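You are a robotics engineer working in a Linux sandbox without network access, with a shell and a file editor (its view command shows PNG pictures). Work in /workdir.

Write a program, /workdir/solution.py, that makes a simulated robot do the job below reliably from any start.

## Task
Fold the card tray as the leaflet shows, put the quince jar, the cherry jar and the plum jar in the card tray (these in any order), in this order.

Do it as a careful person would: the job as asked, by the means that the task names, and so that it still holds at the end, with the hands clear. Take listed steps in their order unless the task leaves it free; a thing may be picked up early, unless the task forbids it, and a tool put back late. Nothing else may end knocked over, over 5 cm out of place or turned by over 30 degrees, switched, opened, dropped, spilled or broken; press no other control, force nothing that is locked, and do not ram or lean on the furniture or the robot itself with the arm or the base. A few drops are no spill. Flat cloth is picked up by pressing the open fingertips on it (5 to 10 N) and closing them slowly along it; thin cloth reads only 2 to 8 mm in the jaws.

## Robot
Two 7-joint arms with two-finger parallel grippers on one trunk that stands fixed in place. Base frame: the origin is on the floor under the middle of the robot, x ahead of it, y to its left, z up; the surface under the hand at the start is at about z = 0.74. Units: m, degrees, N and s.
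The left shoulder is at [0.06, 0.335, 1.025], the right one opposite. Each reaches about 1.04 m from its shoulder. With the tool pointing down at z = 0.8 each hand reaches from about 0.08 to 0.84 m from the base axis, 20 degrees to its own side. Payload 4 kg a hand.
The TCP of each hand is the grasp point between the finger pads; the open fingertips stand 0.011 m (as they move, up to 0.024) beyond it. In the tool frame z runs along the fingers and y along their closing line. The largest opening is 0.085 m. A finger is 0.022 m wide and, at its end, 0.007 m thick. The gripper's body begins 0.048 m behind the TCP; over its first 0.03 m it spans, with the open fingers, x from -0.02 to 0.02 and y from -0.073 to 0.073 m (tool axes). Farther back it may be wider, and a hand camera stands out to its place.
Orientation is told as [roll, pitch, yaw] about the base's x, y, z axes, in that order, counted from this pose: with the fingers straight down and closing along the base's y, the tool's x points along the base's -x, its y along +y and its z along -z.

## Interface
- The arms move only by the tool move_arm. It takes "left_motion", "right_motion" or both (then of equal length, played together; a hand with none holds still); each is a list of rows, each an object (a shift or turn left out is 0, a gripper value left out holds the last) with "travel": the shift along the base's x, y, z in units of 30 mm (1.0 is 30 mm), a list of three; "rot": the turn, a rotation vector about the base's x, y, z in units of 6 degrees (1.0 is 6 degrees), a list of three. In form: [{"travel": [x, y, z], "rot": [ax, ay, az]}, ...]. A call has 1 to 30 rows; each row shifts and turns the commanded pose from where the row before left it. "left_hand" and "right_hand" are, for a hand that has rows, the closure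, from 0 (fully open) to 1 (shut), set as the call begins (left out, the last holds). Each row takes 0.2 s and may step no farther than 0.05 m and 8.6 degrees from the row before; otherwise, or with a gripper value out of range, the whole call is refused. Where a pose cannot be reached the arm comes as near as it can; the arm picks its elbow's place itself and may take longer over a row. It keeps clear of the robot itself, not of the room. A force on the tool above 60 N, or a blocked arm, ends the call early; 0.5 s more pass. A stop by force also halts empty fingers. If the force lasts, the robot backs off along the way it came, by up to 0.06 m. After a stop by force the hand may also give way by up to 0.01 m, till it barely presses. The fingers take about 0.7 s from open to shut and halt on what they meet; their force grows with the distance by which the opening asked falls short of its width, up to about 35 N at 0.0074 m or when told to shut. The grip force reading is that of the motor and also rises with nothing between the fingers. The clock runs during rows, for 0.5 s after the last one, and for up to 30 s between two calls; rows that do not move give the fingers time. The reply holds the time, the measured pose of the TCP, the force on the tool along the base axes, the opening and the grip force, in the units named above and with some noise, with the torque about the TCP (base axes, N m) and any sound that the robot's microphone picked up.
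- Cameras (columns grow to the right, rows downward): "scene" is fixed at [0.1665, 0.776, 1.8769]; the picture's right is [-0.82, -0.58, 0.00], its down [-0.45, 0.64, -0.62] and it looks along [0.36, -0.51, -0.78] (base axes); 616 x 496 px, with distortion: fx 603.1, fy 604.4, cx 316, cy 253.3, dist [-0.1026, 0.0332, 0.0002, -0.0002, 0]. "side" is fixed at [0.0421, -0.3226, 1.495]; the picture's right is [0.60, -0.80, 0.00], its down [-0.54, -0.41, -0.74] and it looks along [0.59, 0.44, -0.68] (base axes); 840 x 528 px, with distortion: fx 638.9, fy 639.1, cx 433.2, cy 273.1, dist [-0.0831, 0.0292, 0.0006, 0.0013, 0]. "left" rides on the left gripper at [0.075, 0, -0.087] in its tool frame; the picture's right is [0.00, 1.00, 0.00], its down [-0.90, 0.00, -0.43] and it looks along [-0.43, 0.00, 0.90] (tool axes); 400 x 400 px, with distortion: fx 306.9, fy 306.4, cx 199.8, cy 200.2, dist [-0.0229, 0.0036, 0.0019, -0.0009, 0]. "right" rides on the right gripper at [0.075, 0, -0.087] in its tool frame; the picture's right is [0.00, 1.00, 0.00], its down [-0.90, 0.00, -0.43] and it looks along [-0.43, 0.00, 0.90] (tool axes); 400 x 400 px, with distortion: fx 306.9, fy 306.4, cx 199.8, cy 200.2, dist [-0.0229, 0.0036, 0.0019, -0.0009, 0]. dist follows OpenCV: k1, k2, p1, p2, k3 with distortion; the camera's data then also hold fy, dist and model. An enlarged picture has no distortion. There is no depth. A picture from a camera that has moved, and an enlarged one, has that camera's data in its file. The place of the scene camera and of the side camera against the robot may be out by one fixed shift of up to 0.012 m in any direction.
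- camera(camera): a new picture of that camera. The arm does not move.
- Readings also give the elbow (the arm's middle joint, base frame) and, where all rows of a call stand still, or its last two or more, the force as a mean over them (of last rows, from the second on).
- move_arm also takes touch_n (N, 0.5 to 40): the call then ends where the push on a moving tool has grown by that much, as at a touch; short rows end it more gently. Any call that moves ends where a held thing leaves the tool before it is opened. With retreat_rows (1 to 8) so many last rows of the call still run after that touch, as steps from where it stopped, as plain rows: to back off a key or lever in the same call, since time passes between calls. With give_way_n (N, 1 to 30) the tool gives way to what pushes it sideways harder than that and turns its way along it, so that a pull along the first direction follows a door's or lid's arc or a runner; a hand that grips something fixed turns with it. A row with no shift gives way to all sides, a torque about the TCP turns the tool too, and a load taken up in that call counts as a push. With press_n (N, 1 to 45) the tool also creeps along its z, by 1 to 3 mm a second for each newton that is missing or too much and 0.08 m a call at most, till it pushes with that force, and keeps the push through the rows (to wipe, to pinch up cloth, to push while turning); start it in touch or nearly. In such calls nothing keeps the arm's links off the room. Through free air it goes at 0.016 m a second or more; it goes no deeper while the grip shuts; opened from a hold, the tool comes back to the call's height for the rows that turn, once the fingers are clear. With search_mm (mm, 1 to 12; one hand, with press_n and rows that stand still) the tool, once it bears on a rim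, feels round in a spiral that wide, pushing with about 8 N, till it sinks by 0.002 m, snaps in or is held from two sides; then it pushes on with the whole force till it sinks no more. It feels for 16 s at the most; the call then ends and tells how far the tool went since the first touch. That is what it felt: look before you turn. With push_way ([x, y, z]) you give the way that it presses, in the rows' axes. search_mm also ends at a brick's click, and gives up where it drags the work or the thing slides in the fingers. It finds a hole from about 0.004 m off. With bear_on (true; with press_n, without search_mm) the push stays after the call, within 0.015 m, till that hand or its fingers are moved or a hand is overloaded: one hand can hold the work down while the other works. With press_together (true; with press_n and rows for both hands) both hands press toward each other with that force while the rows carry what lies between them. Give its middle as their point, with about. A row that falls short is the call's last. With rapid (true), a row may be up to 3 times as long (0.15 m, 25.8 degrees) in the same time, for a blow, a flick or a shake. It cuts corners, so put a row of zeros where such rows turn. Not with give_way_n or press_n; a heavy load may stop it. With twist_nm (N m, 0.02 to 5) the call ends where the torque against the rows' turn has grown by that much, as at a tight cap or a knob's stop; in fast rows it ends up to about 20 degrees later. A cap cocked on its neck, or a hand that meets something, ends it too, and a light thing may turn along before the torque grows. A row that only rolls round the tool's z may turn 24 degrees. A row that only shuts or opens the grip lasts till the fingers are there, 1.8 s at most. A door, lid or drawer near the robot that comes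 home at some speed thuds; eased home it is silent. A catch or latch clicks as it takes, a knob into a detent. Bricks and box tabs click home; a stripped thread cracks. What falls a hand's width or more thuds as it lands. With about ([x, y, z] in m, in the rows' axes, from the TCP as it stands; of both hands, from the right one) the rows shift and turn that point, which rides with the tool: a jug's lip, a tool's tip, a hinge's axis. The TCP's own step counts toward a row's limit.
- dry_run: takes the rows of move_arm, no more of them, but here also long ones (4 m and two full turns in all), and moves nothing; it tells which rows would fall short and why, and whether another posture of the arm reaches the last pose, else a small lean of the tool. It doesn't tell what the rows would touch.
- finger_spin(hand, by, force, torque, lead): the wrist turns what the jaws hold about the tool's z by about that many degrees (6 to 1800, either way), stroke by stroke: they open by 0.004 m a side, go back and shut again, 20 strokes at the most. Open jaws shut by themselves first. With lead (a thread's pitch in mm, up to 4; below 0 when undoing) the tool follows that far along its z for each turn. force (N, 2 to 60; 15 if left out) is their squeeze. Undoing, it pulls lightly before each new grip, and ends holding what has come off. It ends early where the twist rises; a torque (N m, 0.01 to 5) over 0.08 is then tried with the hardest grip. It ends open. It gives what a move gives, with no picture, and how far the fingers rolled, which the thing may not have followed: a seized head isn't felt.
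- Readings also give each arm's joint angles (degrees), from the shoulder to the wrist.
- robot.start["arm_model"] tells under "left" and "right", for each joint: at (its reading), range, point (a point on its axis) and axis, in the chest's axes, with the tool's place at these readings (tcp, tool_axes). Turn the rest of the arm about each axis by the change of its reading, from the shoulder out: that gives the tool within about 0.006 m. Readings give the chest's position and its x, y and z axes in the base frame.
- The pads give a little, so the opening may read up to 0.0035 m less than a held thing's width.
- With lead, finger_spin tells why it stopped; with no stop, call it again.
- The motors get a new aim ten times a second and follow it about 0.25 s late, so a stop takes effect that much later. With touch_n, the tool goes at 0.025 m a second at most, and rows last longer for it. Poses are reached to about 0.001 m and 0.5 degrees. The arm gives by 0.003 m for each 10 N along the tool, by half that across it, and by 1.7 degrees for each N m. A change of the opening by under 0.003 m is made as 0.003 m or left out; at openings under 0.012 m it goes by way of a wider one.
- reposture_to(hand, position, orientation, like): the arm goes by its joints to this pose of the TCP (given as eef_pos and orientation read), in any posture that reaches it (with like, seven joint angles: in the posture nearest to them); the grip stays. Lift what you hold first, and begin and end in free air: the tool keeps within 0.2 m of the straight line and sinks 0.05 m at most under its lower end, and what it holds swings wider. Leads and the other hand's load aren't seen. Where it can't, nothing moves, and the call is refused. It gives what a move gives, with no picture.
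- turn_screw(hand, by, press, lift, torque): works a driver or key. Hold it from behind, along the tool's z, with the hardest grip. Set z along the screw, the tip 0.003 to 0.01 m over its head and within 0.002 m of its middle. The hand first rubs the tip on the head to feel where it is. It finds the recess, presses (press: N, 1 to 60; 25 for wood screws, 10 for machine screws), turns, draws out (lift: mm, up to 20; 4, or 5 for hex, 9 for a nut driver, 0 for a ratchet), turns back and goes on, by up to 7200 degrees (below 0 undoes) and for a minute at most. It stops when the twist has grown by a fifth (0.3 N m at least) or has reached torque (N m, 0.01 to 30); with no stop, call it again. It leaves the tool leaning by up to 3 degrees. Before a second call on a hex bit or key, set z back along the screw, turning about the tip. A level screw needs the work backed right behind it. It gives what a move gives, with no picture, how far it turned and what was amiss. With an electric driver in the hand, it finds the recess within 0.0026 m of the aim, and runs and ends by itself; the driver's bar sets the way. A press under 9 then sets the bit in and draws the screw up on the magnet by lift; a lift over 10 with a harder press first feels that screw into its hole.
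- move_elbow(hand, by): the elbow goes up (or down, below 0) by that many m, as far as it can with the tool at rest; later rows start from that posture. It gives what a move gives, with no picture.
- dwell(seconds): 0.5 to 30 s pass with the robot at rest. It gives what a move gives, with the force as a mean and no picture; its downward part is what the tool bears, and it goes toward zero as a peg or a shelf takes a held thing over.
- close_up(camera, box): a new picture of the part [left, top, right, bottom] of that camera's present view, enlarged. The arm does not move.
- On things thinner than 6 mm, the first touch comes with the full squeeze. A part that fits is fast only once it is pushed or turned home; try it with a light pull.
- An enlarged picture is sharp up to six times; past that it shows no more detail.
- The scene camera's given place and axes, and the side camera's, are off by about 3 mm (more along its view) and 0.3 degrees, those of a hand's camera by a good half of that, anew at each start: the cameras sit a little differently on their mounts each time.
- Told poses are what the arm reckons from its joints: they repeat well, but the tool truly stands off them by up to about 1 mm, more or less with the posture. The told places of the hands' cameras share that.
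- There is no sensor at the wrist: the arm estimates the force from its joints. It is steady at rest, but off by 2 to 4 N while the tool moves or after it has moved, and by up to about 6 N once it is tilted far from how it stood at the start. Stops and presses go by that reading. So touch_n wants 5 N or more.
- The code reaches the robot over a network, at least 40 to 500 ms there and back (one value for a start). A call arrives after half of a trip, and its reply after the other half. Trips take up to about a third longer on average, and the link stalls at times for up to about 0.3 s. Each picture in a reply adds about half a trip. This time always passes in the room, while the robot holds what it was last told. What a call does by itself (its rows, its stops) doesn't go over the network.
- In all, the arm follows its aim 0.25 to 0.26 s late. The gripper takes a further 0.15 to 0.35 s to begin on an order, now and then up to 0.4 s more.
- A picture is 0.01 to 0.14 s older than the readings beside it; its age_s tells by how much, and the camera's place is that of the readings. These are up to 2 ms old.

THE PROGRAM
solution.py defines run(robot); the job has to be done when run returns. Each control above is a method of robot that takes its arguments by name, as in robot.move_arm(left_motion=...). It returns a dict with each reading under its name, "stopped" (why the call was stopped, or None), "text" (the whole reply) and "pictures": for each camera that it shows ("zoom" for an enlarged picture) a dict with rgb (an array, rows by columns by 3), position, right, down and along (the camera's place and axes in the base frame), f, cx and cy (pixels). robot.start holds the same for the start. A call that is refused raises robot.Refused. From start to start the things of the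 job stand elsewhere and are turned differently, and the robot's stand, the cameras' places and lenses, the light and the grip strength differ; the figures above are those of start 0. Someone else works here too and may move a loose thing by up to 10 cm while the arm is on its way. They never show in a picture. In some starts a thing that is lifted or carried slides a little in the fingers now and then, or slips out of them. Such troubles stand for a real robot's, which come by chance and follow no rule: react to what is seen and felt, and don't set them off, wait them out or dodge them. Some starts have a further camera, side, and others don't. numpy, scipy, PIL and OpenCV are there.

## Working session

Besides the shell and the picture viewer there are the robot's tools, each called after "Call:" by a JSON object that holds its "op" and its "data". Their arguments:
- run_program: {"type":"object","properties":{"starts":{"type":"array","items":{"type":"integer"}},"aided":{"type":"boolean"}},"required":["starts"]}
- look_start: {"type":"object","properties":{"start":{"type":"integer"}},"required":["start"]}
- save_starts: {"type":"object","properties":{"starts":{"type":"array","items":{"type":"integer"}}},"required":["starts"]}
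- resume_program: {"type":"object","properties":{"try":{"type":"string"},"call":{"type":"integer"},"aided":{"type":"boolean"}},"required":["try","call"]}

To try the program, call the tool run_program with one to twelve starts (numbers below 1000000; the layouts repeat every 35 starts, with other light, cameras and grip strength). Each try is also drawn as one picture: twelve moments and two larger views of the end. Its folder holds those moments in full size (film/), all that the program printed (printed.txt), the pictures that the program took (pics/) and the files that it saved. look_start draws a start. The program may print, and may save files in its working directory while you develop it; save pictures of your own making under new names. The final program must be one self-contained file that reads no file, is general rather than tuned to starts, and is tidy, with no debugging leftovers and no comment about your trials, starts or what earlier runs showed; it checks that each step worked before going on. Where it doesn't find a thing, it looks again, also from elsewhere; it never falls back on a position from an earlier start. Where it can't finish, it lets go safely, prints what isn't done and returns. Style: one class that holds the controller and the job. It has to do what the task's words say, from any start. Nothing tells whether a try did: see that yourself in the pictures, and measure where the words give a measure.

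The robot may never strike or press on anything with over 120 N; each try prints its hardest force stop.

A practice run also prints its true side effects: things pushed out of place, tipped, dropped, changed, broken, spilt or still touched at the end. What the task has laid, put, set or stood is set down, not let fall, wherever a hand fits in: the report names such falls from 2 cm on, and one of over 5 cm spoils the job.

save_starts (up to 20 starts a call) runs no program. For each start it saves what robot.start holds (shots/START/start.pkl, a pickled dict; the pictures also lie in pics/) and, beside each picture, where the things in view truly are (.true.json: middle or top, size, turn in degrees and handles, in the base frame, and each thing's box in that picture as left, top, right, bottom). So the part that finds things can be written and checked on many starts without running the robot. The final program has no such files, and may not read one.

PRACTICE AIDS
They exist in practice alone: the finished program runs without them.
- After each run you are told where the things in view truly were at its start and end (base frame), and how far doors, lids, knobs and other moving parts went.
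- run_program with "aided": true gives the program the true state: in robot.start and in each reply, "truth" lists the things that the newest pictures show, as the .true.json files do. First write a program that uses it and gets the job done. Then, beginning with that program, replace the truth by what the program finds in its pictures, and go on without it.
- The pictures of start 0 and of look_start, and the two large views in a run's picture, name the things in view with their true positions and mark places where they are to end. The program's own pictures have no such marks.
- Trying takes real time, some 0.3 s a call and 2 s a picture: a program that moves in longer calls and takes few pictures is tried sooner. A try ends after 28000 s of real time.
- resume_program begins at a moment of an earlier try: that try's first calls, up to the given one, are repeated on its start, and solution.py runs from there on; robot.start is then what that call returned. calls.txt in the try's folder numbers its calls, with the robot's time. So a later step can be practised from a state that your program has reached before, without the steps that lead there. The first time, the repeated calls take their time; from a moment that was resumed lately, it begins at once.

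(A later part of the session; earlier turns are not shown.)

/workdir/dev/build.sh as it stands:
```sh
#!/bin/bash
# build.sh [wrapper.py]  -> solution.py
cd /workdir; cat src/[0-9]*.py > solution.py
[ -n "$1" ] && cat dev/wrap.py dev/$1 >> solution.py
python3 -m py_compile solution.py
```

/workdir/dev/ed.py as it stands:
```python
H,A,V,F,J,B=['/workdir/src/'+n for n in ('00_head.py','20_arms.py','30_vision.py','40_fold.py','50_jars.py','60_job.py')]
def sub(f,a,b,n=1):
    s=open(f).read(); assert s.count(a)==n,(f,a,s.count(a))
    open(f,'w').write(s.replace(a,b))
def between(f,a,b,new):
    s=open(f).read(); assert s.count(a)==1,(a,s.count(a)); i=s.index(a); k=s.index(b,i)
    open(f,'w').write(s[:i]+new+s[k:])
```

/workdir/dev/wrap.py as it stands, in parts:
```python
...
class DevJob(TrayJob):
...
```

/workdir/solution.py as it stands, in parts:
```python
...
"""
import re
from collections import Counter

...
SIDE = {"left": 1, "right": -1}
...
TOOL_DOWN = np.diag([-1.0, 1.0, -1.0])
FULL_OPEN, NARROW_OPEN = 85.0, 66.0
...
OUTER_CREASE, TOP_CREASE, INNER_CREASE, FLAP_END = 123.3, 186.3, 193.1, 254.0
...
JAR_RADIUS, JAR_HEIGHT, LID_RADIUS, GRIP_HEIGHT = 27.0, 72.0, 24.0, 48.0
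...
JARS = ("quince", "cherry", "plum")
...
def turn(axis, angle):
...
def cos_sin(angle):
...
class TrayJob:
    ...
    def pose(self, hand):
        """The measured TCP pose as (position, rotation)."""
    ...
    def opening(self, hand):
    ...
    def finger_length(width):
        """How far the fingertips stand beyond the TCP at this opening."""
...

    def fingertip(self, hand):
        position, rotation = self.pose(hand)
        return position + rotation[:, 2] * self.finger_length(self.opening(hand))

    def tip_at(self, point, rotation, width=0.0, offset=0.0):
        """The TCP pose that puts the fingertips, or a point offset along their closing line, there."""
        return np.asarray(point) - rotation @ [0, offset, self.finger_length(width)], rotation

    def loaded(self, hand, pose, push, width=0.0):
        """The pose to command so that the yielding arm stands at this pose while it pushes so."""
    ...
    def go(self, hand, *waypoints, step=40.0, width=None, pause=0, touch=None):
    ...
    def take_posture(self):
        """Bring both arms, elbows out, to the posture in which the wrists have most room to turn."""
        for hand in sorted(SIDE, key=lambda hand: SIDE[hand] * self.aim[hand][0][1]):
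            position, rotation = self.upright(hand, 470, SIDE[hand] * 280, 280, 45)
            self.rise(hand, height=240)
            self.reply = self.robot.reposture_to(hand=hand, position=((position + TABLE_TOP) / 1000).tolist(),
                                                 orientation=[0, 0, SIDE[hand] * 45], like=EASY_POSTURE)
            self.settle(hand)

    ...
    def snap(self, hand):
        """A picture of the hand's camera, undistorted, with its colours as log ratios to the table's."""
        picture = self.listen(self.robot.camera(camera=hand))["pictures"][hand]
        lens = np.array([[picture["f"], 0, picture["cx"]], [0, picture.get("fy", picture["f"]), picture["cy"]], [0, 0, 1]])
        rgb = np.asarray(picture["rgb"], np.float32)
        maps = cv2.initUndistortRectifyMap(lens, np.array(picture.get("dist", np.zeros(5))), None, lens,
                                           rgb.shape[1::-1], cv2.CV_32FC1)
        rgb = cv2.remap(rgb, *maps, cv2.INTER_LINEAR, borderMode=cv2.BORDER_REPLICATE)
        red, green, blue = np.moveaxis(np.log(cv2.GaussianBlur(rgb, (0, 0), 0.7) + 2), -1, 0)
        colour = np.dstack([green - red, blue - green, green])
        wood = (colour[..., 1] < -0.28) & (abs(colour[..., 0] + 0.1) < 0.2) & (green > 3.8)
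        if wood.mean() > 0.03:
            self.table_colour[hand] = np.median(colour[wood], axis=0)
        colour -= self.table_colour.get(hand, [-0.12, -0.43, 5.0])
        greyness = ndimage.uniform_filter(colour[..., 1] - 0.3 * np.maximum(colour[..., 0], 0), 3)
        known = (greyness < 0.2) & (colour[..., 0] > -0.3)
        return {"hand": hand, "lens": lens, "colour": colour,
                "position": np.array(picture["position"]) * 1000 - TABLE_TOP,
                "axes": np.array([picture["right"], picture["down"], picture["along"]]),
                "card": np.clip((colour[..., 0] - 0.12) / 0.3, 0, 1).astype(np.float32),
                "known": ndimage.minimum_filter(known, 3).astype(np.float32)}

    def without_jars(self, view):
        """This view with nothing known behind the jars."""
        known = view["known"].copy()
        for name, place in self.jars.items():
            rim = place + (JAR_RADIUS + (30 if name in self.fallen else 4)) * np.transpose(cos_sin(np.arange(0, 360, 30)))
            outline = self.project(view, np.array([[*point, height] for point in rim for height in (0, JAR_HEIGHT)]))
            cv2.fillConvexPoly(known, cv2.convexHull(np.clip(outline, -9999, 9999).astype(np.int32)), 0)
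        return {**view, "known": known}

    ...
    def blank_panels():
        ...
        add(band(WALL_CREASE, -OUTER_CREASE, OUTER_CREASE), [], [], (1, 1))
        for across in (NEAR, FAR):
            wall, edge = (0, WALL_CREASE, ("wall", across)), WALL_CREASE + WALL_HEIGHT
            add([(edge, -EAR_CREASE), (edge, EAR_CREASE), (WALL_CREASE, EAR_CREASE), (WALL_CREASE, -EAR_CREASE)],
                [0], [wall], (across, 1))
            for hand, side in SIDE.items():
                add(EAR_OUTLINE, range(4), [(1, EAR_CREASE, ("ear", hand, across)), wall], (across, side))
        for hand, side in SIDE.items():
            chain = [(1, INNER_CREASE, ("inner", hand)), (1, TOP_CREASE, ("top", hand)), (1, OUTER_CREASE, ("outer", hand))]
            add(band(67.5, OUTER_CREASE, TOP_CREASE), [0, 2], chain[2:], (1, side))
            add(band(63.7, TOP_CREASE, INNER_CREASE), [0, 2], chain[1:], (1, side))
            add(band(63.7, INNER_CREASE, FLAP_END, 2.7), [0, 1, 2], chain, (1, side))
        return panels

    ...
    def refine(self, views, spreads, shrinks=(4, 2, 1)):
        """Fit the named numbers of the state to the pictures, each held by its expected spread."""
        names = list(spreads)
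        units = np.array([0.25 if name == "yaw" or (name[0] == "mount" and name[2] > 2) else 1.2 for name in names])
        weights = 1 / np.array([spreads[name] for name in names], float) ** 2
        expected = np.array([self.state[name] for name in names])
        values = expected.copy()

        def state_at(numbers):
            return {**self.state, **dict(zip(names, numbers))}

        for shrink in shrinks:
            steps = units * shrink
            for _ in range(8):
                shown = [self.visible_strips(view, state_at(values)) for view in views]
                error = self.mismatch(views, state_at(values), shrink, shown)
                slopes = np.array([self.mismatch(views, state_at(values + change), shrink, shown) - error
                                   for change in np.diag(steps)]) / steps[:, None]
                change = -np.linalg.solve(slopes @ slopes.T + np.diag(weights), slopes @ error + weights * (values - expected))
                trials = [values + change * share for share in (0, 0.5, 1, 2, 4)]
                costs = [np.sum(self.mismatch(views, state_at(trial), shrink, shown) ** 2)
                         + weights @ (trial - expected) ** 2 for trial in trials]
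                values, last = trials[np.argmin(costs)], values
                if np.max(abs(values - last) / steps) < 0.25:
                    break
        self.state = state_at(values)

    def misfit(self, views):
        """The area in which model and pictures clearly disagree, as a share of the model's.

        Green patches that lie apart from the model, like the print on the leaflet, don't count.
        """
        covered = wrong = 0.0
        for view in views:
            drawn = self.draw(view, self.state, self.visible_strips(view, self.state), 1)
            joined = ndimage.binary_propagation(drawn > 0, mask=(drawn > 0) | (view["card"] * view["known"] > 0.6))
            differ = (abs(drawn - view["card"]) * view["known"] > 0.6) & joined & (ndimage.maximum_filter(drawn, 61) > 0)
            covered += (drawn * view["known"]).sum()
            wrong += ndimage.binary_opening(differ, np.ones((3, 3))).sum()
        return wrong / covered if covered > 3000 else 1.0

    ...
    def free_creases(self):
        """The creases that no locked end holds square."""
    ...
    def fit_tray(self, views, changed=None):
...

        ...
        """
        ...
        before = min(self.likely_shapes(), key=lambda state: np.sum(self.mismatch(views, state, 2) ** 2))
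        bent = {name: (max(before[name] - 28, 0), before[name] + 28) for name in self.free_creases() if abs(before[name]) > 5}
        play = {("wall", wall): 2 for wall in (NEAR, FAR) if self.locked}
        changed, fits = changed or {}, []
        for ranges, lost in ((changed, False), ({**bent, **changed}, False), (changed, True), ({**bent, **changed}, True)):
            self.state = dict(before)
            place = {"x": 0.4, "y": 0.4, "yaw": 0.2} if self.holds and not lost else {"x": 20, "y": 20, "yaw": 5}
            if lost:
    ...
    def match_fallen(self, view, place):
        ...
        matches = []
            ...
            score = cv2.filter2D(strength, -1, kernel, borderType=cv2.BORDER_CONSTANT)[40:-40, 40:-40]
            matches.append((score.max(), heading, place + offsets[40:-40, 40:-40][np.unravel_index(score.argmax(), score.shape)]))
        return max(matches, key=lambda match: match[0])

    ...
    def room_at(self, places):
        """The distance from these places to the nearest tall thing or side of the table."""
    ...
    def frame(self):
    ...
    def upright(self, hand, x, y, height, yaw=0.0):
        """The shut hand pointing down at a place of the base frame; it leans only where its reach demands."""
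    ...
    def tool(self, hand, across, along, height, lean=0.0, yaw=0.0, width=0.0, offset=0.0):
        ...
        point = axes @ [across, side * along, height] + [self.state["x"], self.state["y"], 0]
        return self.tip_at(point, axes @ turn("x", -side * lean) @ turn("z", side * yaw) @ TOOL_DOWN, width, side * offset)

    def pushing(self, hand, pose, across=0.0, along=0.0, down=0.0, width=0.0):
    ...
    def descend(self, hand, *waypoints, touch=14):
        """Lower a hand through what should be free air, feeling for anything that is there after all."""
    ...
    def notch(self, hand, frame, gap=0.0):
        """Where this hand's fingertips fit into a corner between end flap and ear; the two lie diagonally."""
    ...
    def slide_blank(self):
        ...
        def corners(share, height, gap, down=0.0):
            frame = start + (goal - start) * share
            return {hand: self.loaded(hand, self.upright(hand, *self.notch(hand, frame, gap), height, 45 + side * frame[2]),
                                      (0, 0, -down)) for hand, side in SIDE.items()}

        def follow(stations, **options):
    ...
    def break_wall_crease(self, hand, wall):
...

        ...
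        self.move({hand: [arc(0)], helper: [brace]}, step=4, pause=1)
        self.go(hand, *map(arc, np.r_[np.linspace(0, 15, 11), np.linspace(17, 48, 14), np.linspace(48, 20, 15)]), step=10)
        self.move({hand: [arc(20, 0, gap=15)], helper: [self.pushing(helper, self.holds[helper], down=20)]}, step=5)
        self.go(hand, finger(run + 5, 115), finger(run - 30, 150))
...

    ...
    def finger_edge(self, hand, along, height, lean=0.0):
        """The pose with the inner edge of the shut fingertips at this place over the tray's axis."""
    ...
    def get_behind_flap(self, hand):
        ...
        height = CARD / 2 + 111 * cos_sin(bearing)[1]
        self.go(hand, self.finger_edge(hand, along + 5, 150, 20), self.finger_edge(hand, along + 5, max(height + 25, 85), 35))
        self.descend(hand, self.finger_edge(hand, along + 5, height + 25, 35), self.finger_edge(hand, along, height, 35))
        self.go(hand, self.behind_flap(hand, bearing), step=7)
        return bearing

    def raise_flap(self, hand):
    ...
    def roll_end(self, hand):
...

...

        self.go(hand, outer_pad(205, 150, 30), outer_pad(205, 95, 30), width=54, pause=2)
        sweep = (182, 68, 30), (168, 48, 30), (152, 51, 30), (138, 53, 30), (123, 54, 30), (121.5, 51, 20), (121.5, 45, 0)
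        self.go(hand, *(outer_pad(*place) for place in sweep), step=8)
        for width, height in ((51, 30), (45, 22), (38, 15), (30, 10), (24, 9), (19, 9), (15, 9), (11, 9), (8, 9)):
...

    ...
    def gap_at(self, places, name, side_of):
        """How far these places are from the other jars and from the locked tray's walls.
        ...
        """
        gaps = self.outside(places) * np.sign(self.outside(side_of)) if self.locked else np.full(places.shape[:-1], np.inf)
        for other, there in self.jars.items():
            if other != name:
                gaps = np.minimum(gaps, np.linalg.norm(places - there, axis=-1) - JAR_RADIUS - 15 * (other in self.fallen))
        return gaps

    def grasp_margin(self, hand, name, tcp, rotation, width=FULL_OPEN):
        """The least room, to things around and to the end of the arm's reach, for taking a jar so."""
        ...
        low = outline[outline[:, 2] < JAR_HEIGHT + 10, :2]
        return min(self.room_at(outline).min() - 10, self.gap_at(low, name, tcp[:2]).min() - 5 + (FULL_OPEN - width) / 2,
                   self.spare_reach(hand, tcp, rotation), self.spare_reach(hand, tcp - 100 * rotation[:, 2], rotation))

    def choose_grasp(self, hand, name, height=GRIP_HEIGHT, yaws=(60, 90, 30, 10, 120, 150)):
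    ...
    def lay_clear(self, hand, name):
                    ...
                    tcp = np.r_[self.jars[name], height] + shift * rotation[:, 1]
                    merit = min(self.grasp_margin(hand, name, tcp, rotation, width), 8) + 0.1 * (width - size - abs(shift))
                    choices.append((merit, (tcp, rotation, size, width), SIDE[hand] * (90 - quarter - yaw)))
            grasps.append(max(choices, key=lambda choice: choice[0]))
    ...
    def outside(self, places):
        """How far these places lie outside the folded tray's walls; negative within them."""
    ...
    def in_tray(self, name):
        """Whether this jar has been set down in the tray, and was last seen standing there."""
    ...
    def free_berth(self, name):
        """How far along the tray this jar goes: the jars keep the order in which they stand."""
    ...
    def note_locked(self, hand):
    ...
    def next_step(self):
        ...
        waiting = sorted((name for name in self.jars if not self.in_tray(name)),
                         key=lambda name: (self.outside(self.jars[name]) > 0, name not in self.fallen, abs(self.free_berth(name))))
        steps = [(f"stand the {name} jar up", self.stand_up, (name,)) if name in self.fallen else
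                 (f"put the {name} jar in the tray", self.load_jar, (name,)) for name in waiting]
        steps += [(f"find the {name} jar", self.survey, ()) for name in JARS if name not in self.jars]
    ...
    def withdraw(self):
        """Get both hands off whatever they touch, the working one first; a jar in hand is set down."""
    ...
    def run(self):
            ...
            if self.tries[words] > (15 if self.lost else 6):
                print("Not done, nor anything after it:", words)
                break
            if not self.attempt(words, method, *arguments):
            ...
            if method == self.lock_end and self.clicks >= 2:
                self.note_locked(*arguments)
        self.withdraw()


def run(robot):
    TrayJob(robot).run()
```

```bash
cd /workdir; grep -n "fingertip" dev/wrap.py | head -3; python3 - <<'E'
import sys; sys.path.insert(0,'dev')
from ed import *
between(A,"    def fingertip(self, hand):","    def tip_at(","")
sub(A,"            position, rotation = self.upright(hand, 470, SIDE[hand] * 280, 280, 45)\n","            position = self.upright(hand, 470, SIDE[hand] * 280, 280, 45)[0]\n")
sub(V,"""        lens = np.array([[picture["f"], 0, picture["cx"]], [0, picture.get("fy", picture["f"]), picture["cy"]], [0, 0, 1]])
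""","""        fx, fy = picture["f"], picture.get("fy", picture["f"])
        lens = np.array([[fx, 0, picture["cx"]], [0, fy, picture["cy"]], [0, 0, 1]])
""")
sub(V,"""            rim = place + (JAR_RADIUS + (30 if name in self.fallen else 4)) * np.transpose(cos_sin(np.arange(0, 360, 30)))
""","""            radius = JAR_RADIUS + (30 if name in self.fallen else 4)
            rim = place + radius * np.transpose(cos_sin(np.arange(0, 360, 30)))
""")
sub(V,"""            chain = [(1, INNER_CREASE, ("inner", hand)), (1, TOP_CREASE, ("top", hand)), (1, OUTER_CREASE, ("outer", hand))]
""","""            chain = [(1, INNER_CREASE, ("inner", hand)), (1, TOP_CREASE, ("top", hand)),
                     (1, OUTER_CREASE, ("outer", hand))]
""")
sub(V,"""                change = -np.linalg.solve(slopes @ slopes.T + np.diag(weights), slopes @ error + weights * (values - expected))
""","""                gradient = slopes @ error + weights * (values - expected)
                change = -np.linalg.solve(slopes @ slopes.T + np.diag(weights), gradient)
""")
sub(V,"""            differ = (abs(drawn - view["card"]) * view["known"] > 0.6) & joined & (ndimage.maximum_filter(drawn, 61) > 0)
""","""            near = ndimage.maximum_filter(drawn, 61) > 0
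            differ = (abs(drawn - view["card"]) * view["known"] > 0.6) & joined & near
""")
sub(V,"""        bent = {name: (max(before[name] - 28, 0), before[name] + 28) for name in self.free_creases() if abs(before[name]) > 5}
""","""        bent = {name: (max(before[name] - 28, 0), before[name] + 28)
                for name in self.free_creases() if abs(before[name]) > 5}
""")
sub(V,"""        for ranges, lost in ((changed, False), ({**bent, **changed}, False), (changed, True), ({**bent, **changed}, True)):
""","""        for lost, ranges in itertools.product((False, True), (changed, {**bent, **changed})):
""")
sub(H,"import re\n","import itertools\nimport re\n")
sub(V,"""            matches.append((score.max(), heading, place + offsets[40:-40, 40:-40][np.unravel_index(score.argmax(), score.shape)]))
""","""            offset = offsets[40:-40, 40:-40][np.unravel_index(score.argmax(), score.shape)]
            matches.append((score.max(), heading, place + offset))
""")
sub(F,"""        return self.tip_at(point, axes @ turn("x", -side * lean) @ turn("z", side * yaw) @ TOOL_DOWN, width, side * offset)
""","""        rotation = axes @ turn("x", -side * lean) @ turn("z", side * yaw) @ TOOL_DOWN
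        return self.tip_at(point, rotation, width, side * offset)
""")
sub(F,"""            return {hand: self.loaded(hand, self.upright(hand, *self.notch(hand, frame, gap), height, 45 + side * frame[2]),
                                      (0, 0, -down)) for hand, side in SIDE.items()}
""","""            poses = {hand: self.upright(hand, *self.notch(hand, frame, gap), height, 45 + side * frame[2])
                     for hand, side in SIDE.items()}
            return {hand: self.loaded(hand, pose, (0, 0, -down)) for hand, pose in poses.items()}
""")
sub(F,"""        self.go(hand, *map(arc, np.r_[np.linspace(0, 15, 11), np.linspace(17, 48, 14), np.linspace(48, 20, 15)]), step=10)
""","""        angles = np.r_[np.linspace(0, 15, 11), np.linspace(17, 48, 14), np.linspace(48, 20, 15)]
        self.go(hand, *map(arc, angles), step=10)
""")
sub(F,"""        self.go(hand, self.finger_edge(hand, along + 5, 150, 20), self.finger_edge(hand, along + 5, max(height + 25, 85), 35))
        self.descend(hand, self.finger_edge(hand, along + 5, height + 25, 35), self.finger_edge(hand, along, height, 35))
""","""        self.go(hand, self.finger_edge(hand, along + 5, 150, 20),
                self.finger_edge(hand, along + 5, max(height + 25, 85), 35))
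        self.descend(hand, self.finger_edge(hand, along + 5, height + 25, 35),
                     self.finger_edge(hand, along, height, 35))
""")
sub(F,"""        sweep = (182, 68, 30), (168, 48, 30), (152, 51, 30), (138, 53, 30), (123, 54, 30), (121.5, 51, 20), (121.5, 45, 0)
""","""        sweep = [(182, 68, 30), (168, 48, 30), (152, 51, 30), (138, 53, 30), (123, 54, 30),
                 (121.5, 51, 20), (121.5, 45, 0)]
""")
sub(J,"""        gaps = self.outside(places) * np.sign(self.outside(side_of)) if self.locked else np.full(places.shape[:-1], np.inf)
        for other, there in self.jars.items():
            if other != name:
                gaps = np.minimum(gaps, np.linalg.norm(places - there, axis=-1) - JAR_RADIUS - 15 * (other in self.fallen))
""","""        gaps = np.full(places.shape[:-1], np.inf)
        if self.locked:
            gaps = self.outside(places) * np.sign(self.outside(side_of))
        for other, there in self.jars.items():
            if other != name:
                radius = JAR_RADIUS + 15 * (other in self.fallen)
                gaps = np.minimum(gaps, np.linalg.norm(places - there, axis=-1) - radius)
""")
sub(J,"""        return min(self.room_at(outline).min() - 10, self.gap_at(low, name, tcp[:2]).min() - 5 + (FULL_OPEN - width) / 2,
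""","""        return min(self.room_at(outline).min() - 10,
                   self.gap_at(low, name, tcp[:2]).min() - 5 + (FULL_OPEN - width) / 2,
""")
sub(J,"""                    merit = min(self.grasp_margin(hand, name, tcp, rotation, width), 8) + 0.1 * (width - size - abs(shift))
""","""                    margin = self.grasp_margin(hand, name, tcp, rotation, width)
                    merit = min(margin, 8) + 0.1 * (width - size - abs(shift))
""")
sub(B,"""                         key=lambda name: (self.outside(self.jars[name]) > 0, name not in self.fallen, abs(self.free_berth(name))))
""","""                         key=lambda name: (self.outside(self.jars[name]) > 0, name not in self.fallen,
                                           abs(self.free_berth(name))))
""")
sub(B,"""                print("Not done, nor anything after it:", words)
""","""                print("Giving up trying to", words)
""")
sub(B,"""                self.note_locked(*arguments)
        self.withdraw()
""","""                self.note_locked(*arguments)
        self.withdraw()
        if len(self.locked) < 2:
            print("Not done: the card tray is not folded and locked")
        for name in JARS:
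            if name not in self.jars or not self.in_tray(name):
                print(f"Not done: the {name} jar is not in the tray")
""")
E
cat >> dev/wrap.py <<'E'

def _ft(self, hand):
    position, rotation = self.pose(hand)
    return position + rotation[:, 2] * self.finger_length(self.opening(hand))
DevJob.fingertip=_ft
E
dev/build.sh; awk 'length>120' solution.py; wc -l solution.py; tail -45 solution.py; cp solution.py dev/clean_v1.py
```

```text
55:                tip=(s.fingertip(h)-[s.state['x'],s.state['y'],0])@F
1396 solution.py
    def withdraw(self):
        """Get both hands off whatever they touch, the working one first; a jar in hand is set down."""
        hand = self.carrying
        if hand and self.opening(hand) > 2 * JAR_RADIUS - 10:
            self.attempt("set the jar down", self.put_back, hand)
        self.carrying = None
        for hand in sorted(SIDE, key=lambda hand: hand in self.holds):
            if hand not in self.holds:
                self.settle(hand)
            if 2 < self.opening(hand) < FULL_OPEN - 5 and hand not in self.holds:
                self.attempt("open the fingers", self.go, hand, width=min(self.opening(hand) + 20, FULL_OPEN), pause=4)
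            self.attempt("lift a hand", self.rise, hand)
            if self.table_edge is not None:
                self.attempt("draw a hand back", self.stand_by, hand)

    def attempt(self, words, method, *arguments, **options):
        try:
            method(*arguments, **options)
        except (RuntimeError, self.robot.Refused) as trouble:
            print(f"Could not {words}: {trouble}")
            return False
        return True

    def run(self):
        while (step := self.next_step()) is not None:
            words, method, arguments = step
            self.tries[words] += 1
            if self.tries[words] > (15 if self.lost else 6):
                print("Giving up trying to", words)
                break
            if not self.attempt(words, method, *arguments):
                self.withdraw()
                self.lost = True
            if method == self.lock_end and self.clicks >= 2:
                self.note_locked(*arguments)
        self.withdraw()
        if len(self.locked) < 2:
            print("Not done: the card tray is not folded and locked")
        for name in JARS:
            if name not in self.jars or not self.in_tray(name):
                print(f"Not done: the {name} jar is not in the tray")


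def run(robot):
    TrayJob(robot).run()
```

Call:
{"op": "run_program", "data": {"starts": [86,87,88,89,90,91,92,93,94,95]}}

```text
start 86: the program ran to its end; ended at 861 s after 416 calls; force stops 0; side effects: none; picture: runs/088_start86/film.png
truly, at the start (base frame, m): card tray middle [0.624, 0.091, 0.741], turned -108.0 degrees; quince jar middle [0.463, 0.132, 0.776], turned 154.0 degrees; card tray inside top [0.628, 0.09, 0.743], turned -108.0 degrees; cherry jar middle [0.721, -0.268, 0.776], turned 83.0 degrees; plum jar middle [0.524, -0.277, 0.776], turned 58.0 degrees; card tray front wall middle [0.531, 0.122, 0.741], turned to 0.0 degrees (shut 90.0, open 0.0); card tray left front ear middle [0.579, 0.264, 0.741], turned to 0.0 degrees (shut 90.0, open 0.0); card tray left outer wall middle [0.672, 0.239, 0.741], turned to 0.0 degrees (shut 90.0, open 0.0); card tray left wall top middle [0.683, 0.272, 0.741], turned to 0.0 degrees (shut 90.0, open 0.0); card tray right front ear middle [0.485, -0.021, 0.741], turned to 0.0 degrees (shut 90.0, open 0.0); card tray right inner wall middle [0.554, -0.122, 0.741], turned to 0.0 degrees (shut 90.0, open 0.0); card tray left inner wall middle [0.694, 0.304, 0.741], turned to 0.0 degrees (shut 90.0, open 0.0); card tray right wall top middle [0.565, -0.089, 0.741], turned to 0.0 degrees (shut 90.0, open 0.0); card tray back wall middle [0.717, 0.061, 0.741], turned to 0.0 degrees (shut 90.0, open 0.0); card tray right outer wall middle [0.576, -0.056, 0.741], turned to 0.0 degrees (shut 90.0, open 0.0); card tray left back ear middle [0.762, 0.204, 0.741], turned to 0.0 degrees (shut 90.0, open 0.0)
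truly, at the end (base frame, m): card tray middle [0.52, 0.067, 0.741], turned -91.0 degrees; quince jar middle [0.524, 0.135, 0.779], turned -177.0 degrees; card tray inside top [0.524, 0.067, 0.743], turned -91.0 degrees; cherry jar middle [0.523, 0.07, 0.779], turned 53.0 degrees; plum jar middle [0.523, -0.003, 0.779], turned 23.0 degrees; card tray right wall top middle [0.518, -0.053, 0.804], turned to 94.7 degrees (shut 90.0, open 0.0); card tray left wall top middle [0.521, 0.187, 0.804], turned to 94.8 degrees (shut 90.0, open 0.0); card tray right front ear middle [0.481, -0.053, 0.772], turned to 89.6 degrees (shut 90.0, open 0.0); card tray left front ear middle [0.484, 0.187, 0.772], turned to 89.6 degrees (shut 90.0, open 0.0); card tray right outer wall middle [0.518, -0.057, 0.773], turned to 89.6 degrees (shut 90.0, open 0.0); card tray left outer wall middle [0.521, 0.19, 0.773], turned to 89.6 degrees (shut 90.0, open 0.0); card tray right inner wall middle [0.518, -0.05, 0.773], turned to 84.6 degrees (shut 90.0, open 0.0); card tray left inner wall middle [0.521, 0.183, 0.773], turned to 84.6 degrees (shut 90.0, open 0.0); card tray right back ear middle [0.555, -0.054, 0.771], turned to 89.6 degrees (shut 90.0, open 0.0); card tray left back ear middle [0.557, 0.186, 0.771], turned to 89.6 degrees (shut 90.0, open 0.0); card tray front wall middle [0.453, 0.067, 0.773], turned to 89.4 degrees (shut 90.0, open 0.0)
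truly, parts that move: card tray front wall turns from 90 (shut) to 0 (open) degrees: 0 at the start, 0 to 134.8 on the way, 89.4 at the end; card tray left front ear turns from 90 (shut) to 0 (open) degrees: 0 at the start, -1.2 to 129 on the way, 89.6 at the end; card tray left outer wall turns from 90 (shut) to 0 (open) degrees: 0 at the start, 0 to 91.1 on the way, 89.6 at the end; card tray left wall top turns from 90 (shut) to 0 (open) degrees: 0 at the start, 0 to 98.3 on the way, 94.8 at the end; card tray right front ear turns from 90 (shut) to 0 (open) degrees: 0 at the start, -1.2 to 127.8 on the way, 89.6 at the end; card tray right inner wall turns from 90 (shut) to 0 (open) degrees: 0 at the start, 0 to 100.9 on the way, 84.6 at the end; card tray left inner wall turns from 90 (shut) to 0 (open) degrees: 0 at the start, 0 to 101.4 on the way, 84.6 at the end; card tray right wall top turns from 90 (shut) to 0 (open) degrees: 0 at the start, 0 to 98.3 on the way, 94.7 at the end

start 87: the program ran to its end; ended at 828 s after 389 calls; force stops 0; side effects: none; picture: runs/088_start87/film.png
truly, at the start (base frame, m): card tray middle [0.629, 0.146, 0.741], turned -128.0 degrees; quince jar middle [0.559, 0.477, 0.776], turned 71.0 degrees; card tray inside top [0.632, 0.143, 0.743], turned -128.0 degrees; cherry jar middle [0.58, -0.426, 0.776], turned -31.0 degrees; plum jar middle [0.688, -0.263, 0.776], turned 3.0 degrees; card tray front wall middle [0.551, 0.205, 0.741], turned to 0.0 degrees (shut 90.0, open 0.0); card tray right inner wall middle [0.492, -0.032, 0.741], turned to 0.0 degrees (shut 90.0, open 0.0); card tray right wall top middle [0.513, -0.005, 0.741], turned to 0.0 degrees (shut 90.0, open 0.0);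 card tray right front ear middle [0.461, 0.086, 0.741], turned to 0.0 degrees (shut 90.0, open 0.0); card tray right back ear middle [0.614, -0.032, 0.741], turned to 0.0 degrees (shut 90.0, open 0.0); card tray left front ear middle [0.644, 0.323, 0.741], turned to 0.0 degrees (shut 90.0, open 0.0); card tray right outer wall middle [0.535, 0.023, 0.741], turned to 0.0 degrees (shut 90.0, open 0.0); card tray left outer wall middle [0.724, 0.268, 0.741], turned to 0.0 degrees (shut 90.0, open 0.0); card tray left wall top middle [0.745, 0.296, 0.741], turned to 0.0 degrees (shut 90.0, open 0.0); card tray back wall middle [0.707, 0.086, 0.741], turned to 0.0 degrees (shut 90.0, open 0.0); card tray left inner wall middle [0.766, 0.323, 0.741], turned to 0.0 degrees (shut 90.0, open 0.0)
truly, at the end (base frame, m): card tray middle [0.569, 0.072, 0.741], turned -90.0 degrees; quince jar middle [0.57, 0.143, 0.779], turned 101.0 degrees; card tray inside top [0.573, 0.072, 0.743], turned -90.0 degrees; cherry jar middle [0.572, 0.001, 0.779], turned -62.0 degrees; plum jar middle [0.571, 0.069, 0.779], turned -27.0 degrees; card tray right wall top middle [0.568, -0.048, 0.804], turned to 94.4 degrees (shut 90.0, open 0.0); card tray left wall top middle [0.569, 0.192, 0.804], turned to 93.8 degrees (shut 90.0, open 0.0); card tray right front ear middle [0.531, -0.048, 0.772], turned to 89.6 degrees (shut 90.0, open 0.0); card tray right outer wall middle [0.568, -0.051, 0.773], turned to 89.6 degrees (shut 90.0, open 0.0); card tray left front ear middle [0.532, 0.192, 0.772], turned to 89.6 degrees (shut 90.0, open 0.0); card tray left outer wall middle [0.569, 0.196, 0.773], turned to 89.6 degrees (shut 90.0, open 0.0); card tray right inner wall middle [0.568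, -0.044, 0.773], turned to 84.9 degrees (shut 90.0, open 0.0); card tray left inner wall middle [0.569, 0.188, 0.773], turned to 85.5 degrees (shut 90.0, open 0.0); card tray right back ear middle [0.605, -0.048, 0.772], turned to 89.6 degrees (shut 90.0, open 0.0); card tray left back ear middle [0.606, 0.192, 0.772], turned to 89.6 degrees (shut 90.0, open 0.0); card tray front wall middle [0.502, 0.072, 0.773], turned to 89.4 degrees (shut 90.0, open 0.0)
truly, parts that move: card tray front wall turns from 90 (shut) to 0 (open) degrees: 0 at the start, 0 to 134.3 on the way, 89.4 at the end; card tray right inner wall turns from 90 (shut) to 0 (open) degrees: 0 at the start, 0 to 100.6 on the way, 84.9 at the end; card tray right wall top turns from 90 (shut) to 0 (open) degrees: 0 at the start, -0.1 to 99.5 on the way, 94.4 at the end; card tray right front ear turns from 90 (shut) to 0 (open) degrees: 0 at the start, -0.4 to 130.4 on the way, 89.6 at the end; card tray right back ear turns from 90 (shut) to 0 (open) degrees: 0 at the start, -0.3 to 131.7 on the way, 89.6 at the end; card tray left front ear turns from 90 (shut) to 0 (open) degrees: 0 at the start, -0.4 to 128.6 on the way, 89.6 at the end; card tray right outer wall turns from 90 (shut) to 0 (open) degrees: 0 at the start, 0 to 92.5 on the way, 89.6 at the end; card tray left outer wall turns from 90 (shut) to 0 (open) degrees: 0 at the start, 0 to 91.3 on the way, 89.6 at the end

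start 88: the program ran to its end; ended at 953 s after 447 calls; force stops 0; side effects: none; picture: runs/088_start88/film.png
truly, at the start (base frame, m): card tray middle [0.648, -0.031, 0.741], turned 85.0 degrees; quince jar middle [0.578, 0.332, 0.776], turned -153.0 degrees; card tray inside top [0.644, -0.031, 0.743], turned 85.0 degrees; cherry jar middle [0.559, -0.427, 0.776], turned -26.0 degrees; plum jar middle [0.774, -0.288, 0.776], turned 64.0 degrees; card tray right back ear middle [0.564, 0.126, 0.741], turned to 0.0 degrees (shut 90.0, open 0.0); card tray right inner wall middle [0.667, 0.192, 0.741], turned to 0.0 degrees (shut 90.0, open 0.0); card tray right wall top middle [0.664, 0.158, 0.741], turned to 0.0 degrees (shut 90.0, open 0.0); card tray right outer wall middle [0.661, 0.123, 0.741], turned to 0.0 degrees (shut 90.0, open 0.0); card tray left back ear middle [0.539, -0.172, 0.741], turned to 0.0 degrees (shut 90.0, open 0.0); card tray back wall middle [0.55, -0.023, 0.741], turned to 0.0 degrees (shut 90.0, open 0.0); card tray left inner wall middle [0.629, -0.254, 0.741], turned to 0.0 degrees (shut 90.0, open 0.0); card tray left wall top middle [0.632, -0.22, 0.741], turned to 0.0 degrees (shut 90.0, open 0.0); card tray right front ear middle [0.757, 0.11, 0.741], turned to 0.0 degrees (shut 90.0, open 0.0); card tray left outer wall middle [0.634, -0.186, 0.741], turned to 0.0 degrees (shut 90.0, open 0.0); card tray left front ear middle [0.731, -0.189, 0.741], turned to 0.0 degrees (shut 90.0, open 0.0)
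truly, at the end (base frame, m): card tray middle [0.519, 0.071, 0.741], turned 90.0 degrees; quince jar middle [0.521, 0.142, 0.779], turned -123.0 degrees; card tray inside top [0.515, 0.072, 0.743], turned 90.0 degrees; cherry jar middle [0.523, 0.002, 0.779], turned -56.0 degrees; plum jar middle [0.522, 0.075, 0.779], turned 35.0 degrees; card tray left wall top middle [0.518, -0.049, 0.804], turned to 94.2 degrees (shut 90.0, open 0.0); card tray right wall top middle [0.52, 0.192, 0.804], turned to 94.2 degrees (shut 90.0, open 0.0); card tray left back ear middle [0.481, -0.048, 0.772], turned to 89.6 degrees (shut 90.0, open 0.0); card tray left outer wall middle [0.518, -0.052, 0.773], turned to 89.6 degrees (shut 90.0, open 0.0); card tray right back ear middle [0.483, 0.192, 0.772], turned to 89.6 degrees (shut 90.0, open 0.0); card tray right outer wall middle [0.52, 0.195, 0.773], turned to 89.6 degrees (shut 90.0, open 0.0); card tray left inner wall middle [0.518, -0.045, 0.773], turned to 85.1 degrees (shut 90.0, open 0.0); card tray right inner wall middle [0.52, 0.188, 0.773], turned to 85.1 degrees (shut 90.0, open 0.0); card tray left front ear middle [0.555, -0.049, 0.772], turned to 89.6 degrees (shut 90.0, open 0.0); card tray right front ear middle [0.557, 0.191, 0.772], turned to 89.6 degrees (shut 90.0, open 0.0); card tray back wall middle [0.452, 0.072, 0.773], turned to 89.4 degrees (shut 90.0, open 0.0)
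truly, parts that move: card tray right back ear turns from 90 (shut) to 0 (open) degrees: 0 at the start, -0.8 to 128.9 on the way, 89.6 at the end; card tray right inner wall turns from 90 (shut) to 0 (open) degrees: 0 at the start, 0 to 109.3 on the way, 85.1 at the end; card tray right wall top turns from 90 (shut) to 0 (open) degrees: 0 at the start, -0.3 to 98.2 on the way, 94.2 at the end; card tray right outer wall turns from 90 (shut) to 0 (open) degrees: 0 at the start, 0 to 90.9 on the way, 89.6 at the end; card tray left back ear turns from 90 (shut) to 0 (open) degrees: 0 at the start, -0.8 to 129.1 on the way, 89.6 at the end; card tray back wall turns from 90 (shut) to 0 (open) degrees: 0 at the start, 0 to 134.6 on the way, 89.4 at the end; card tray left inner wall turns from 90 (shut) to 0 (open) degrees: 0 at the start, 0 to 98.9 on the way, 85.1 at the end; card tray left wall top turns from 90 (shut) to 0 (open) degrees: 0 at the start, -0.1 to 98.6 on the way, 94.2 at the end

start 89: the program ran to its end; ended at 850 s after 445 calls; force stops 0; side effects: none; picture: runs/088_start89/film.png
truly, at the start (base frame, m): card tray middle [0.586, -0.079, 0.741], turned 78.0 degrees; quince jar middle [0.616, 0.379, 0.776], turned 98.0 degrees; card tray inside top [0.582, -0.078, 0.743], turned 78.0 degrees; cherry jar middle [0.496, -0.47, 0.776], turned -44.0 degrees; plum jar middle [0.723, -0.288, 0.776], turned 10.0 degrees; card tray right back ear middle [0.523, 0.088, 0.741], turned to 0.0 degrees (shut 90.0, open 0.0); card tray right outer wall middle [0.619, 0.072, 0.741], turned to 0.0 degrees (shut 90.0, open 0.0); card tray right wall top middle [0.626, 0.107, 0.741], turned to 0.0 degrees (shut 90.0, open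 0.0); card tray right inner wall middle [0.633, 0.14, 0.741], turned to 0.0 degrees (shut 90.0, open 0.0); card tray back wall middle [0.49, -0.058, 0.741], turned to 0.0 degrees (shut 90.0, open 0.0); card tray left inner wall middle [0.538, -0.298, 0.741], turned to 0.0 degrees (shut 90.0, open 0.0); card tray right front ear middle [0.712, 0.047, 0.741], turned to 0.0 degrees (shut 90.0, open 0.0); card tray left wall top middle [0.546, -0.265, 0.741], turned to 0.0 degrees (shut 90.0, open 0.0); card tray left outer wall middle [0.553, -0.231, 0.741], turned to 0.0 degrees (shut 90.0, open 0.0); card tray left back ear middle [0.46, -0.205, 0.741], turned to 0.0 degrees (shut 90.0, open 0.0); card tray front wall middle [0.682, -0.1, 0.741], turned to 0.0 degrees (shut 90.0, open 0.0)
truly, at the end (base frame, m): card tray middle [0.522, 0.068, 0.741], turned 90.0 degrees; quince jar middle [0.524, 0.138, 0.779], turned 128.0 degrees; card tray inside top [0.518, 0.068, 0.743], turned 90.0 degrees; cherry jar middle [0.522, -0.003, 0.779], turned -77.0 degrees; plum jar middle [0.728, -0.288, 0.776], turned 12.0 degrees; card tray left wall top middle [0.521, -0.052, 0.804], turned to 93.5 degrees (shut 90.0, open 0.0); card tray right wall top middle [0.523, 0.188, 0.804], turned to 93.8 degrees (shut 90.0, open 0.0); card tray left back ear middle [0.484, -0.052, 0.772], turned to 89.6 degrees (shut 90.0, open 0.0); card tray right back ear middle [0.486, 0.188, 0.772], turned to 89.6 degrees (shut 90.0, open 0.0); card tray left outer wall middle [0.521, -0.056, 0.773], turned to 89.6 degrees (shut 90.0, open 0.0); card tray right outer wall middle [0.523, 0.192, 0.773], turned to 89.6 degrees (shut 90.0, open 0.0); card tray left inner wall middle [0.521,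 -0.048, 0.773], turned to 85.8 degrees (shut 90.0, open 0.0); card tray right inner wall middle [0.523, 0.184, 0.773], turned to 85.5 degrees (shut 90.0, open 0.0); card tray left front ear middle [0.558, -0.052, 0.772], turned to 89.6 degrees (shut 90.0, open 0.0); card tray right front ear middle [0.56, 0.188, 0.772], turned to 89.6 degrees (shut 90.0, open 0.0); card tray back wall middle [0.455, 0.068, 0.773], turned to 89.3 degrees (shut 90.0, open 0.0)
truly, parts that move: card tray right back ear turns from 90 (shut) to 0 (open) degrees: 0 at the start, 0 to 130.1 on the way, 89.6 at the end; card tray right outer wall turns from 90 (shut) to 0 (open) degrees: 0 at the start, 0 to 90.6 on the way, 89.6 at the end; card tray right wall top turns from 90 (shut) to 0 (open) degrees: 0 at the start, -0.2 to 99.3 on the way, 93.8 at the end; card tray right inner wall turns from 90 (shut) to 0 (open) degrees: 0 at the start, 0 to 109.8 on the way, 85.5 at the end; card tray back wall turns from 90 (shut) to 0 (open) degrees: 0 at the start, 0 to 133.2 on the way, 89.3 at the end; card tray left inner wall turns from 90 (shut) to 0 (open) degrees: 0 at the start, 0 to 109.1 on the way, 85.8 at the end; card tray right front ear turns from 90 (shut) to 0 (open) degrees: 0 at the start, -0.5 to 129 on the way, 89.6 at the end; card tray left wall top turns from 90 (shut) to 0 (open) degrees: 0 at the start, -0.3 to 99.1 on the way, 93.5 at the end
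Giving up trying to put the plum jar in the tray
Not done: the plum jar is not in the tray

start 90: the program ran to its end; ended at 927 s after 402 calls; force stops 0; side effects: none; picture: runs/088_start90/film.png
truly, at the start (base frame, m): card tray middle [0.498, 0.08, 0.741], turned -98.0 degrees; quince jar middle [0.54, 0.473, 0.776], turned -148.0 degrees; card tray inside top [0.502, 0.08, 0.743], turned -98.0 degrees; cherry jar middle [0.515, -0.421, 0.776], turned -160.0 degrees; plum jar middle [0.5, -0.311, 0.776], turned -101.0 degrees; card tray right inner wall middle [0.465, -0.141, 0.741], turned to 0.0 degrees (shut 90.0, open 0.0); card tray right wall top middle [0.47, -0.108, 0.741], turned to 0.0 degrees (shut 90.0, open 0.0); card tray right back ear middle [0.572, -0.082, 0.741], turned to 0.0 degrees (shut 90.0, open 0.0); card tray right outer wall middle [0.475, -0.073, 0.741], turned to 0.0 degrees (shut 90.0, open 0.0); card tray left outer wall middle [0.52, 0.234, 0.741], turned to 0.0 degrees (shut 90.0, open 0.0); card tray left wall top middle [0.525, 0.268, 0.741], turned to 0.0 degrees (shut 90.0, open 0.0); card tray right front ear middle [0.38, -0.054, 0.741], turned to 0.0 degrees (shut 90.0, open 0.0); card tray left front ear middle [0.424, 0.243, 0.741], turned to 0.0 degrees (shut 90.0, open 0.0); card tray left inner wall middle [0.53, 0.302, 0.741], turned to 0.0 degrees (shut 90.0, open 0.0); card tray left back ear middle [0.615, 0.215, 0.741], turned to 0.0 degrees (shut 90.0, open 0.0); card tray front wall middle [0.401, 0.095, 0.741], turned to 0.0 degrees (shut 90.0, open 0.0)
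truly, at the end (base frame, m): card tray middle [0.472, 0.068, 0.741], turned -90.0 degrees; quince jar middle [0.476, 0.139, 0.779], turned -118.0 degrees; card tray inside top [0.476, 0.068, 0.743], turned -90.0 degrees; cherry jar middle [0.476, -0.001, 0.779], turned 171.0 degrees; plum jar middle [0.476, 0.069, 0.779], turned -132.0 degrees; card tray right wall top middle [0.472, -0.052, 0.804], turned to 93.3 degrees (shut 90.0, open 0.0); card tray left wall top middle [0.473, 0.188, 0.804], turned to 93.9 degrees (shut 90.0, open 0.0); card tray right front ear middle [0.435, -0.052, 0.772], turned to 89.6 degrees (shut 90.0, open 0.0); card tray right outer wall middle [0.471, -0.056, 0.773], turned to 89.6 degrees (shut 90.0, open 0.0); card tray left front ear middle [0.437, 0.188, 0.772], turned to 89.6 degrees (shut 90.0, open 0.0); card tray left outer wall middle [0.473, 0.192, 0.773], turned to 89.6 degrees (shut 90.0, open 0.0); card tray right inner wall middle [0.472, -0.048, 0.773], turned to 86.1 degrees (shut 90.0, open 0.0); card tray left inner wall middle [0.473, 0.184, 0.773], turned to 85.4 degrees (shut 90.0, open 0.0); card tray right back ear middle [0.508, -0.052, 0.772], turned to 89.6 degrees (shut 90.0, open 0.0); card tray left back ear middle [0.51, 0.188, 0.772], turned to 89.6 degrees (shut 90.0, open 0.0); card tray front wall middle [0.406, 0.069, 0.773], turned to 89.4 degrees (shut 90.0, open 0.0)
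truly, parts that move: card tray right inner wall turns from 90 (shut) to 0 (open) degrees: 0 at the start, 0 to 109.7 on the way, 86.1 at the end; card tray right wall top turns from 90 (shut) to 0 (open) degrees: 0 at the start, -0.6 to 99.5 on the way, 93.3 at the end; card tray right back ear turns from 90 (shut) to 0 (open) degrees: 0 at the start, -0.1 to 132.4 on the way, 89.6 at the end; card tray right outer wall turns from 90 (shut) to 0 (open) degrees: 0 at the start, 0 to 92.8 on the way, 89.6 at the end; card tray left outer wall turns from 90 (shut) to 0 (open) degrees: 0 at the start, 0 to 90.9 on the way, 89.6 at the end; card tray left wall top turns from 90 (shut) to 0 (open) degrees: 0 at the start, -0.2 to 98.5 on the way, 93.9 at the end; card tray right front ear turns from 90 (shut) to 0 (open) degrees: 0 at the start, 0 to 128.7 on the way, 89.6 at the end; card tray left front ear turns from 90 (shut) to 0 (open) degrees: 0 at the start, 0 to 128.7 on the way, 89.6 at the end

start 91: the program ran to its end; ended at 888 s after 402 calls; force stops 0; side effects: none; picture: runs/088_start91/film.png
truly, at the start (base frame, m): card tray middle [0.527, -0.089, 0.741], turned -94.0 degrees; quince jar middle [0.574, 0.307, 0.776], turned 43.0 degrees; card tray inside top [0.531, -0.089, 0.743], turned -94.0 degrees; cherry jar middle [0.637, -0.32, 0.776], turned -34.0 degrees; plum jar middle [0.598, -0.507, 0.776], turned -101.0 degrees; card tray right inner wall middle [0.51, -0.312, 0.741], turned to 0.0 degrees (shut 90.0, open 0.0); card tray right wall top middle [0.513, -0.278, 0.741], turned to 0.0 degrees (shut 90.0, open 0.0); card tray right outer wall middle [0.515, -0.243, 0.741], turned to 0.0 degrees (shut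 90.0, open 0.0); card tray right front ear middle [0.419, -0.231, 0.741], turned to 0.0 degrees (shut 90.0, open 0.0); card tray left front ear middle [0.441, 0.068, 0.741], turned to 0.0 degrees (shut 90.0, open 0.0); card tray right back ear middle [0.612, -0.245, 0.741], turned to 0.0 degrees (shut 90.0, open 0.0); card tray left outer wall middle [0.538, 0.066, 0.741], turned to 0.0 degrees (shut 90.0, open 0.0); card tray left wall top middle [0.541, 0.101, 0.741], turned to 0.0 degrees (shut 90.0, open 0.0); card tray left inner wall middle [0.543, 0.135, 0.741], turned to 0.0 degrees (shut 90.0, open 0.0); card tray front wall middle [0.429, -0.081, 0.741], turned to 0.0 degrees (shut 90.0, open 0.0); card tray left back ear middle [0.634, 0.054, 0.741], turned to 0.0 degrees (shut 90.0, open 0.0)
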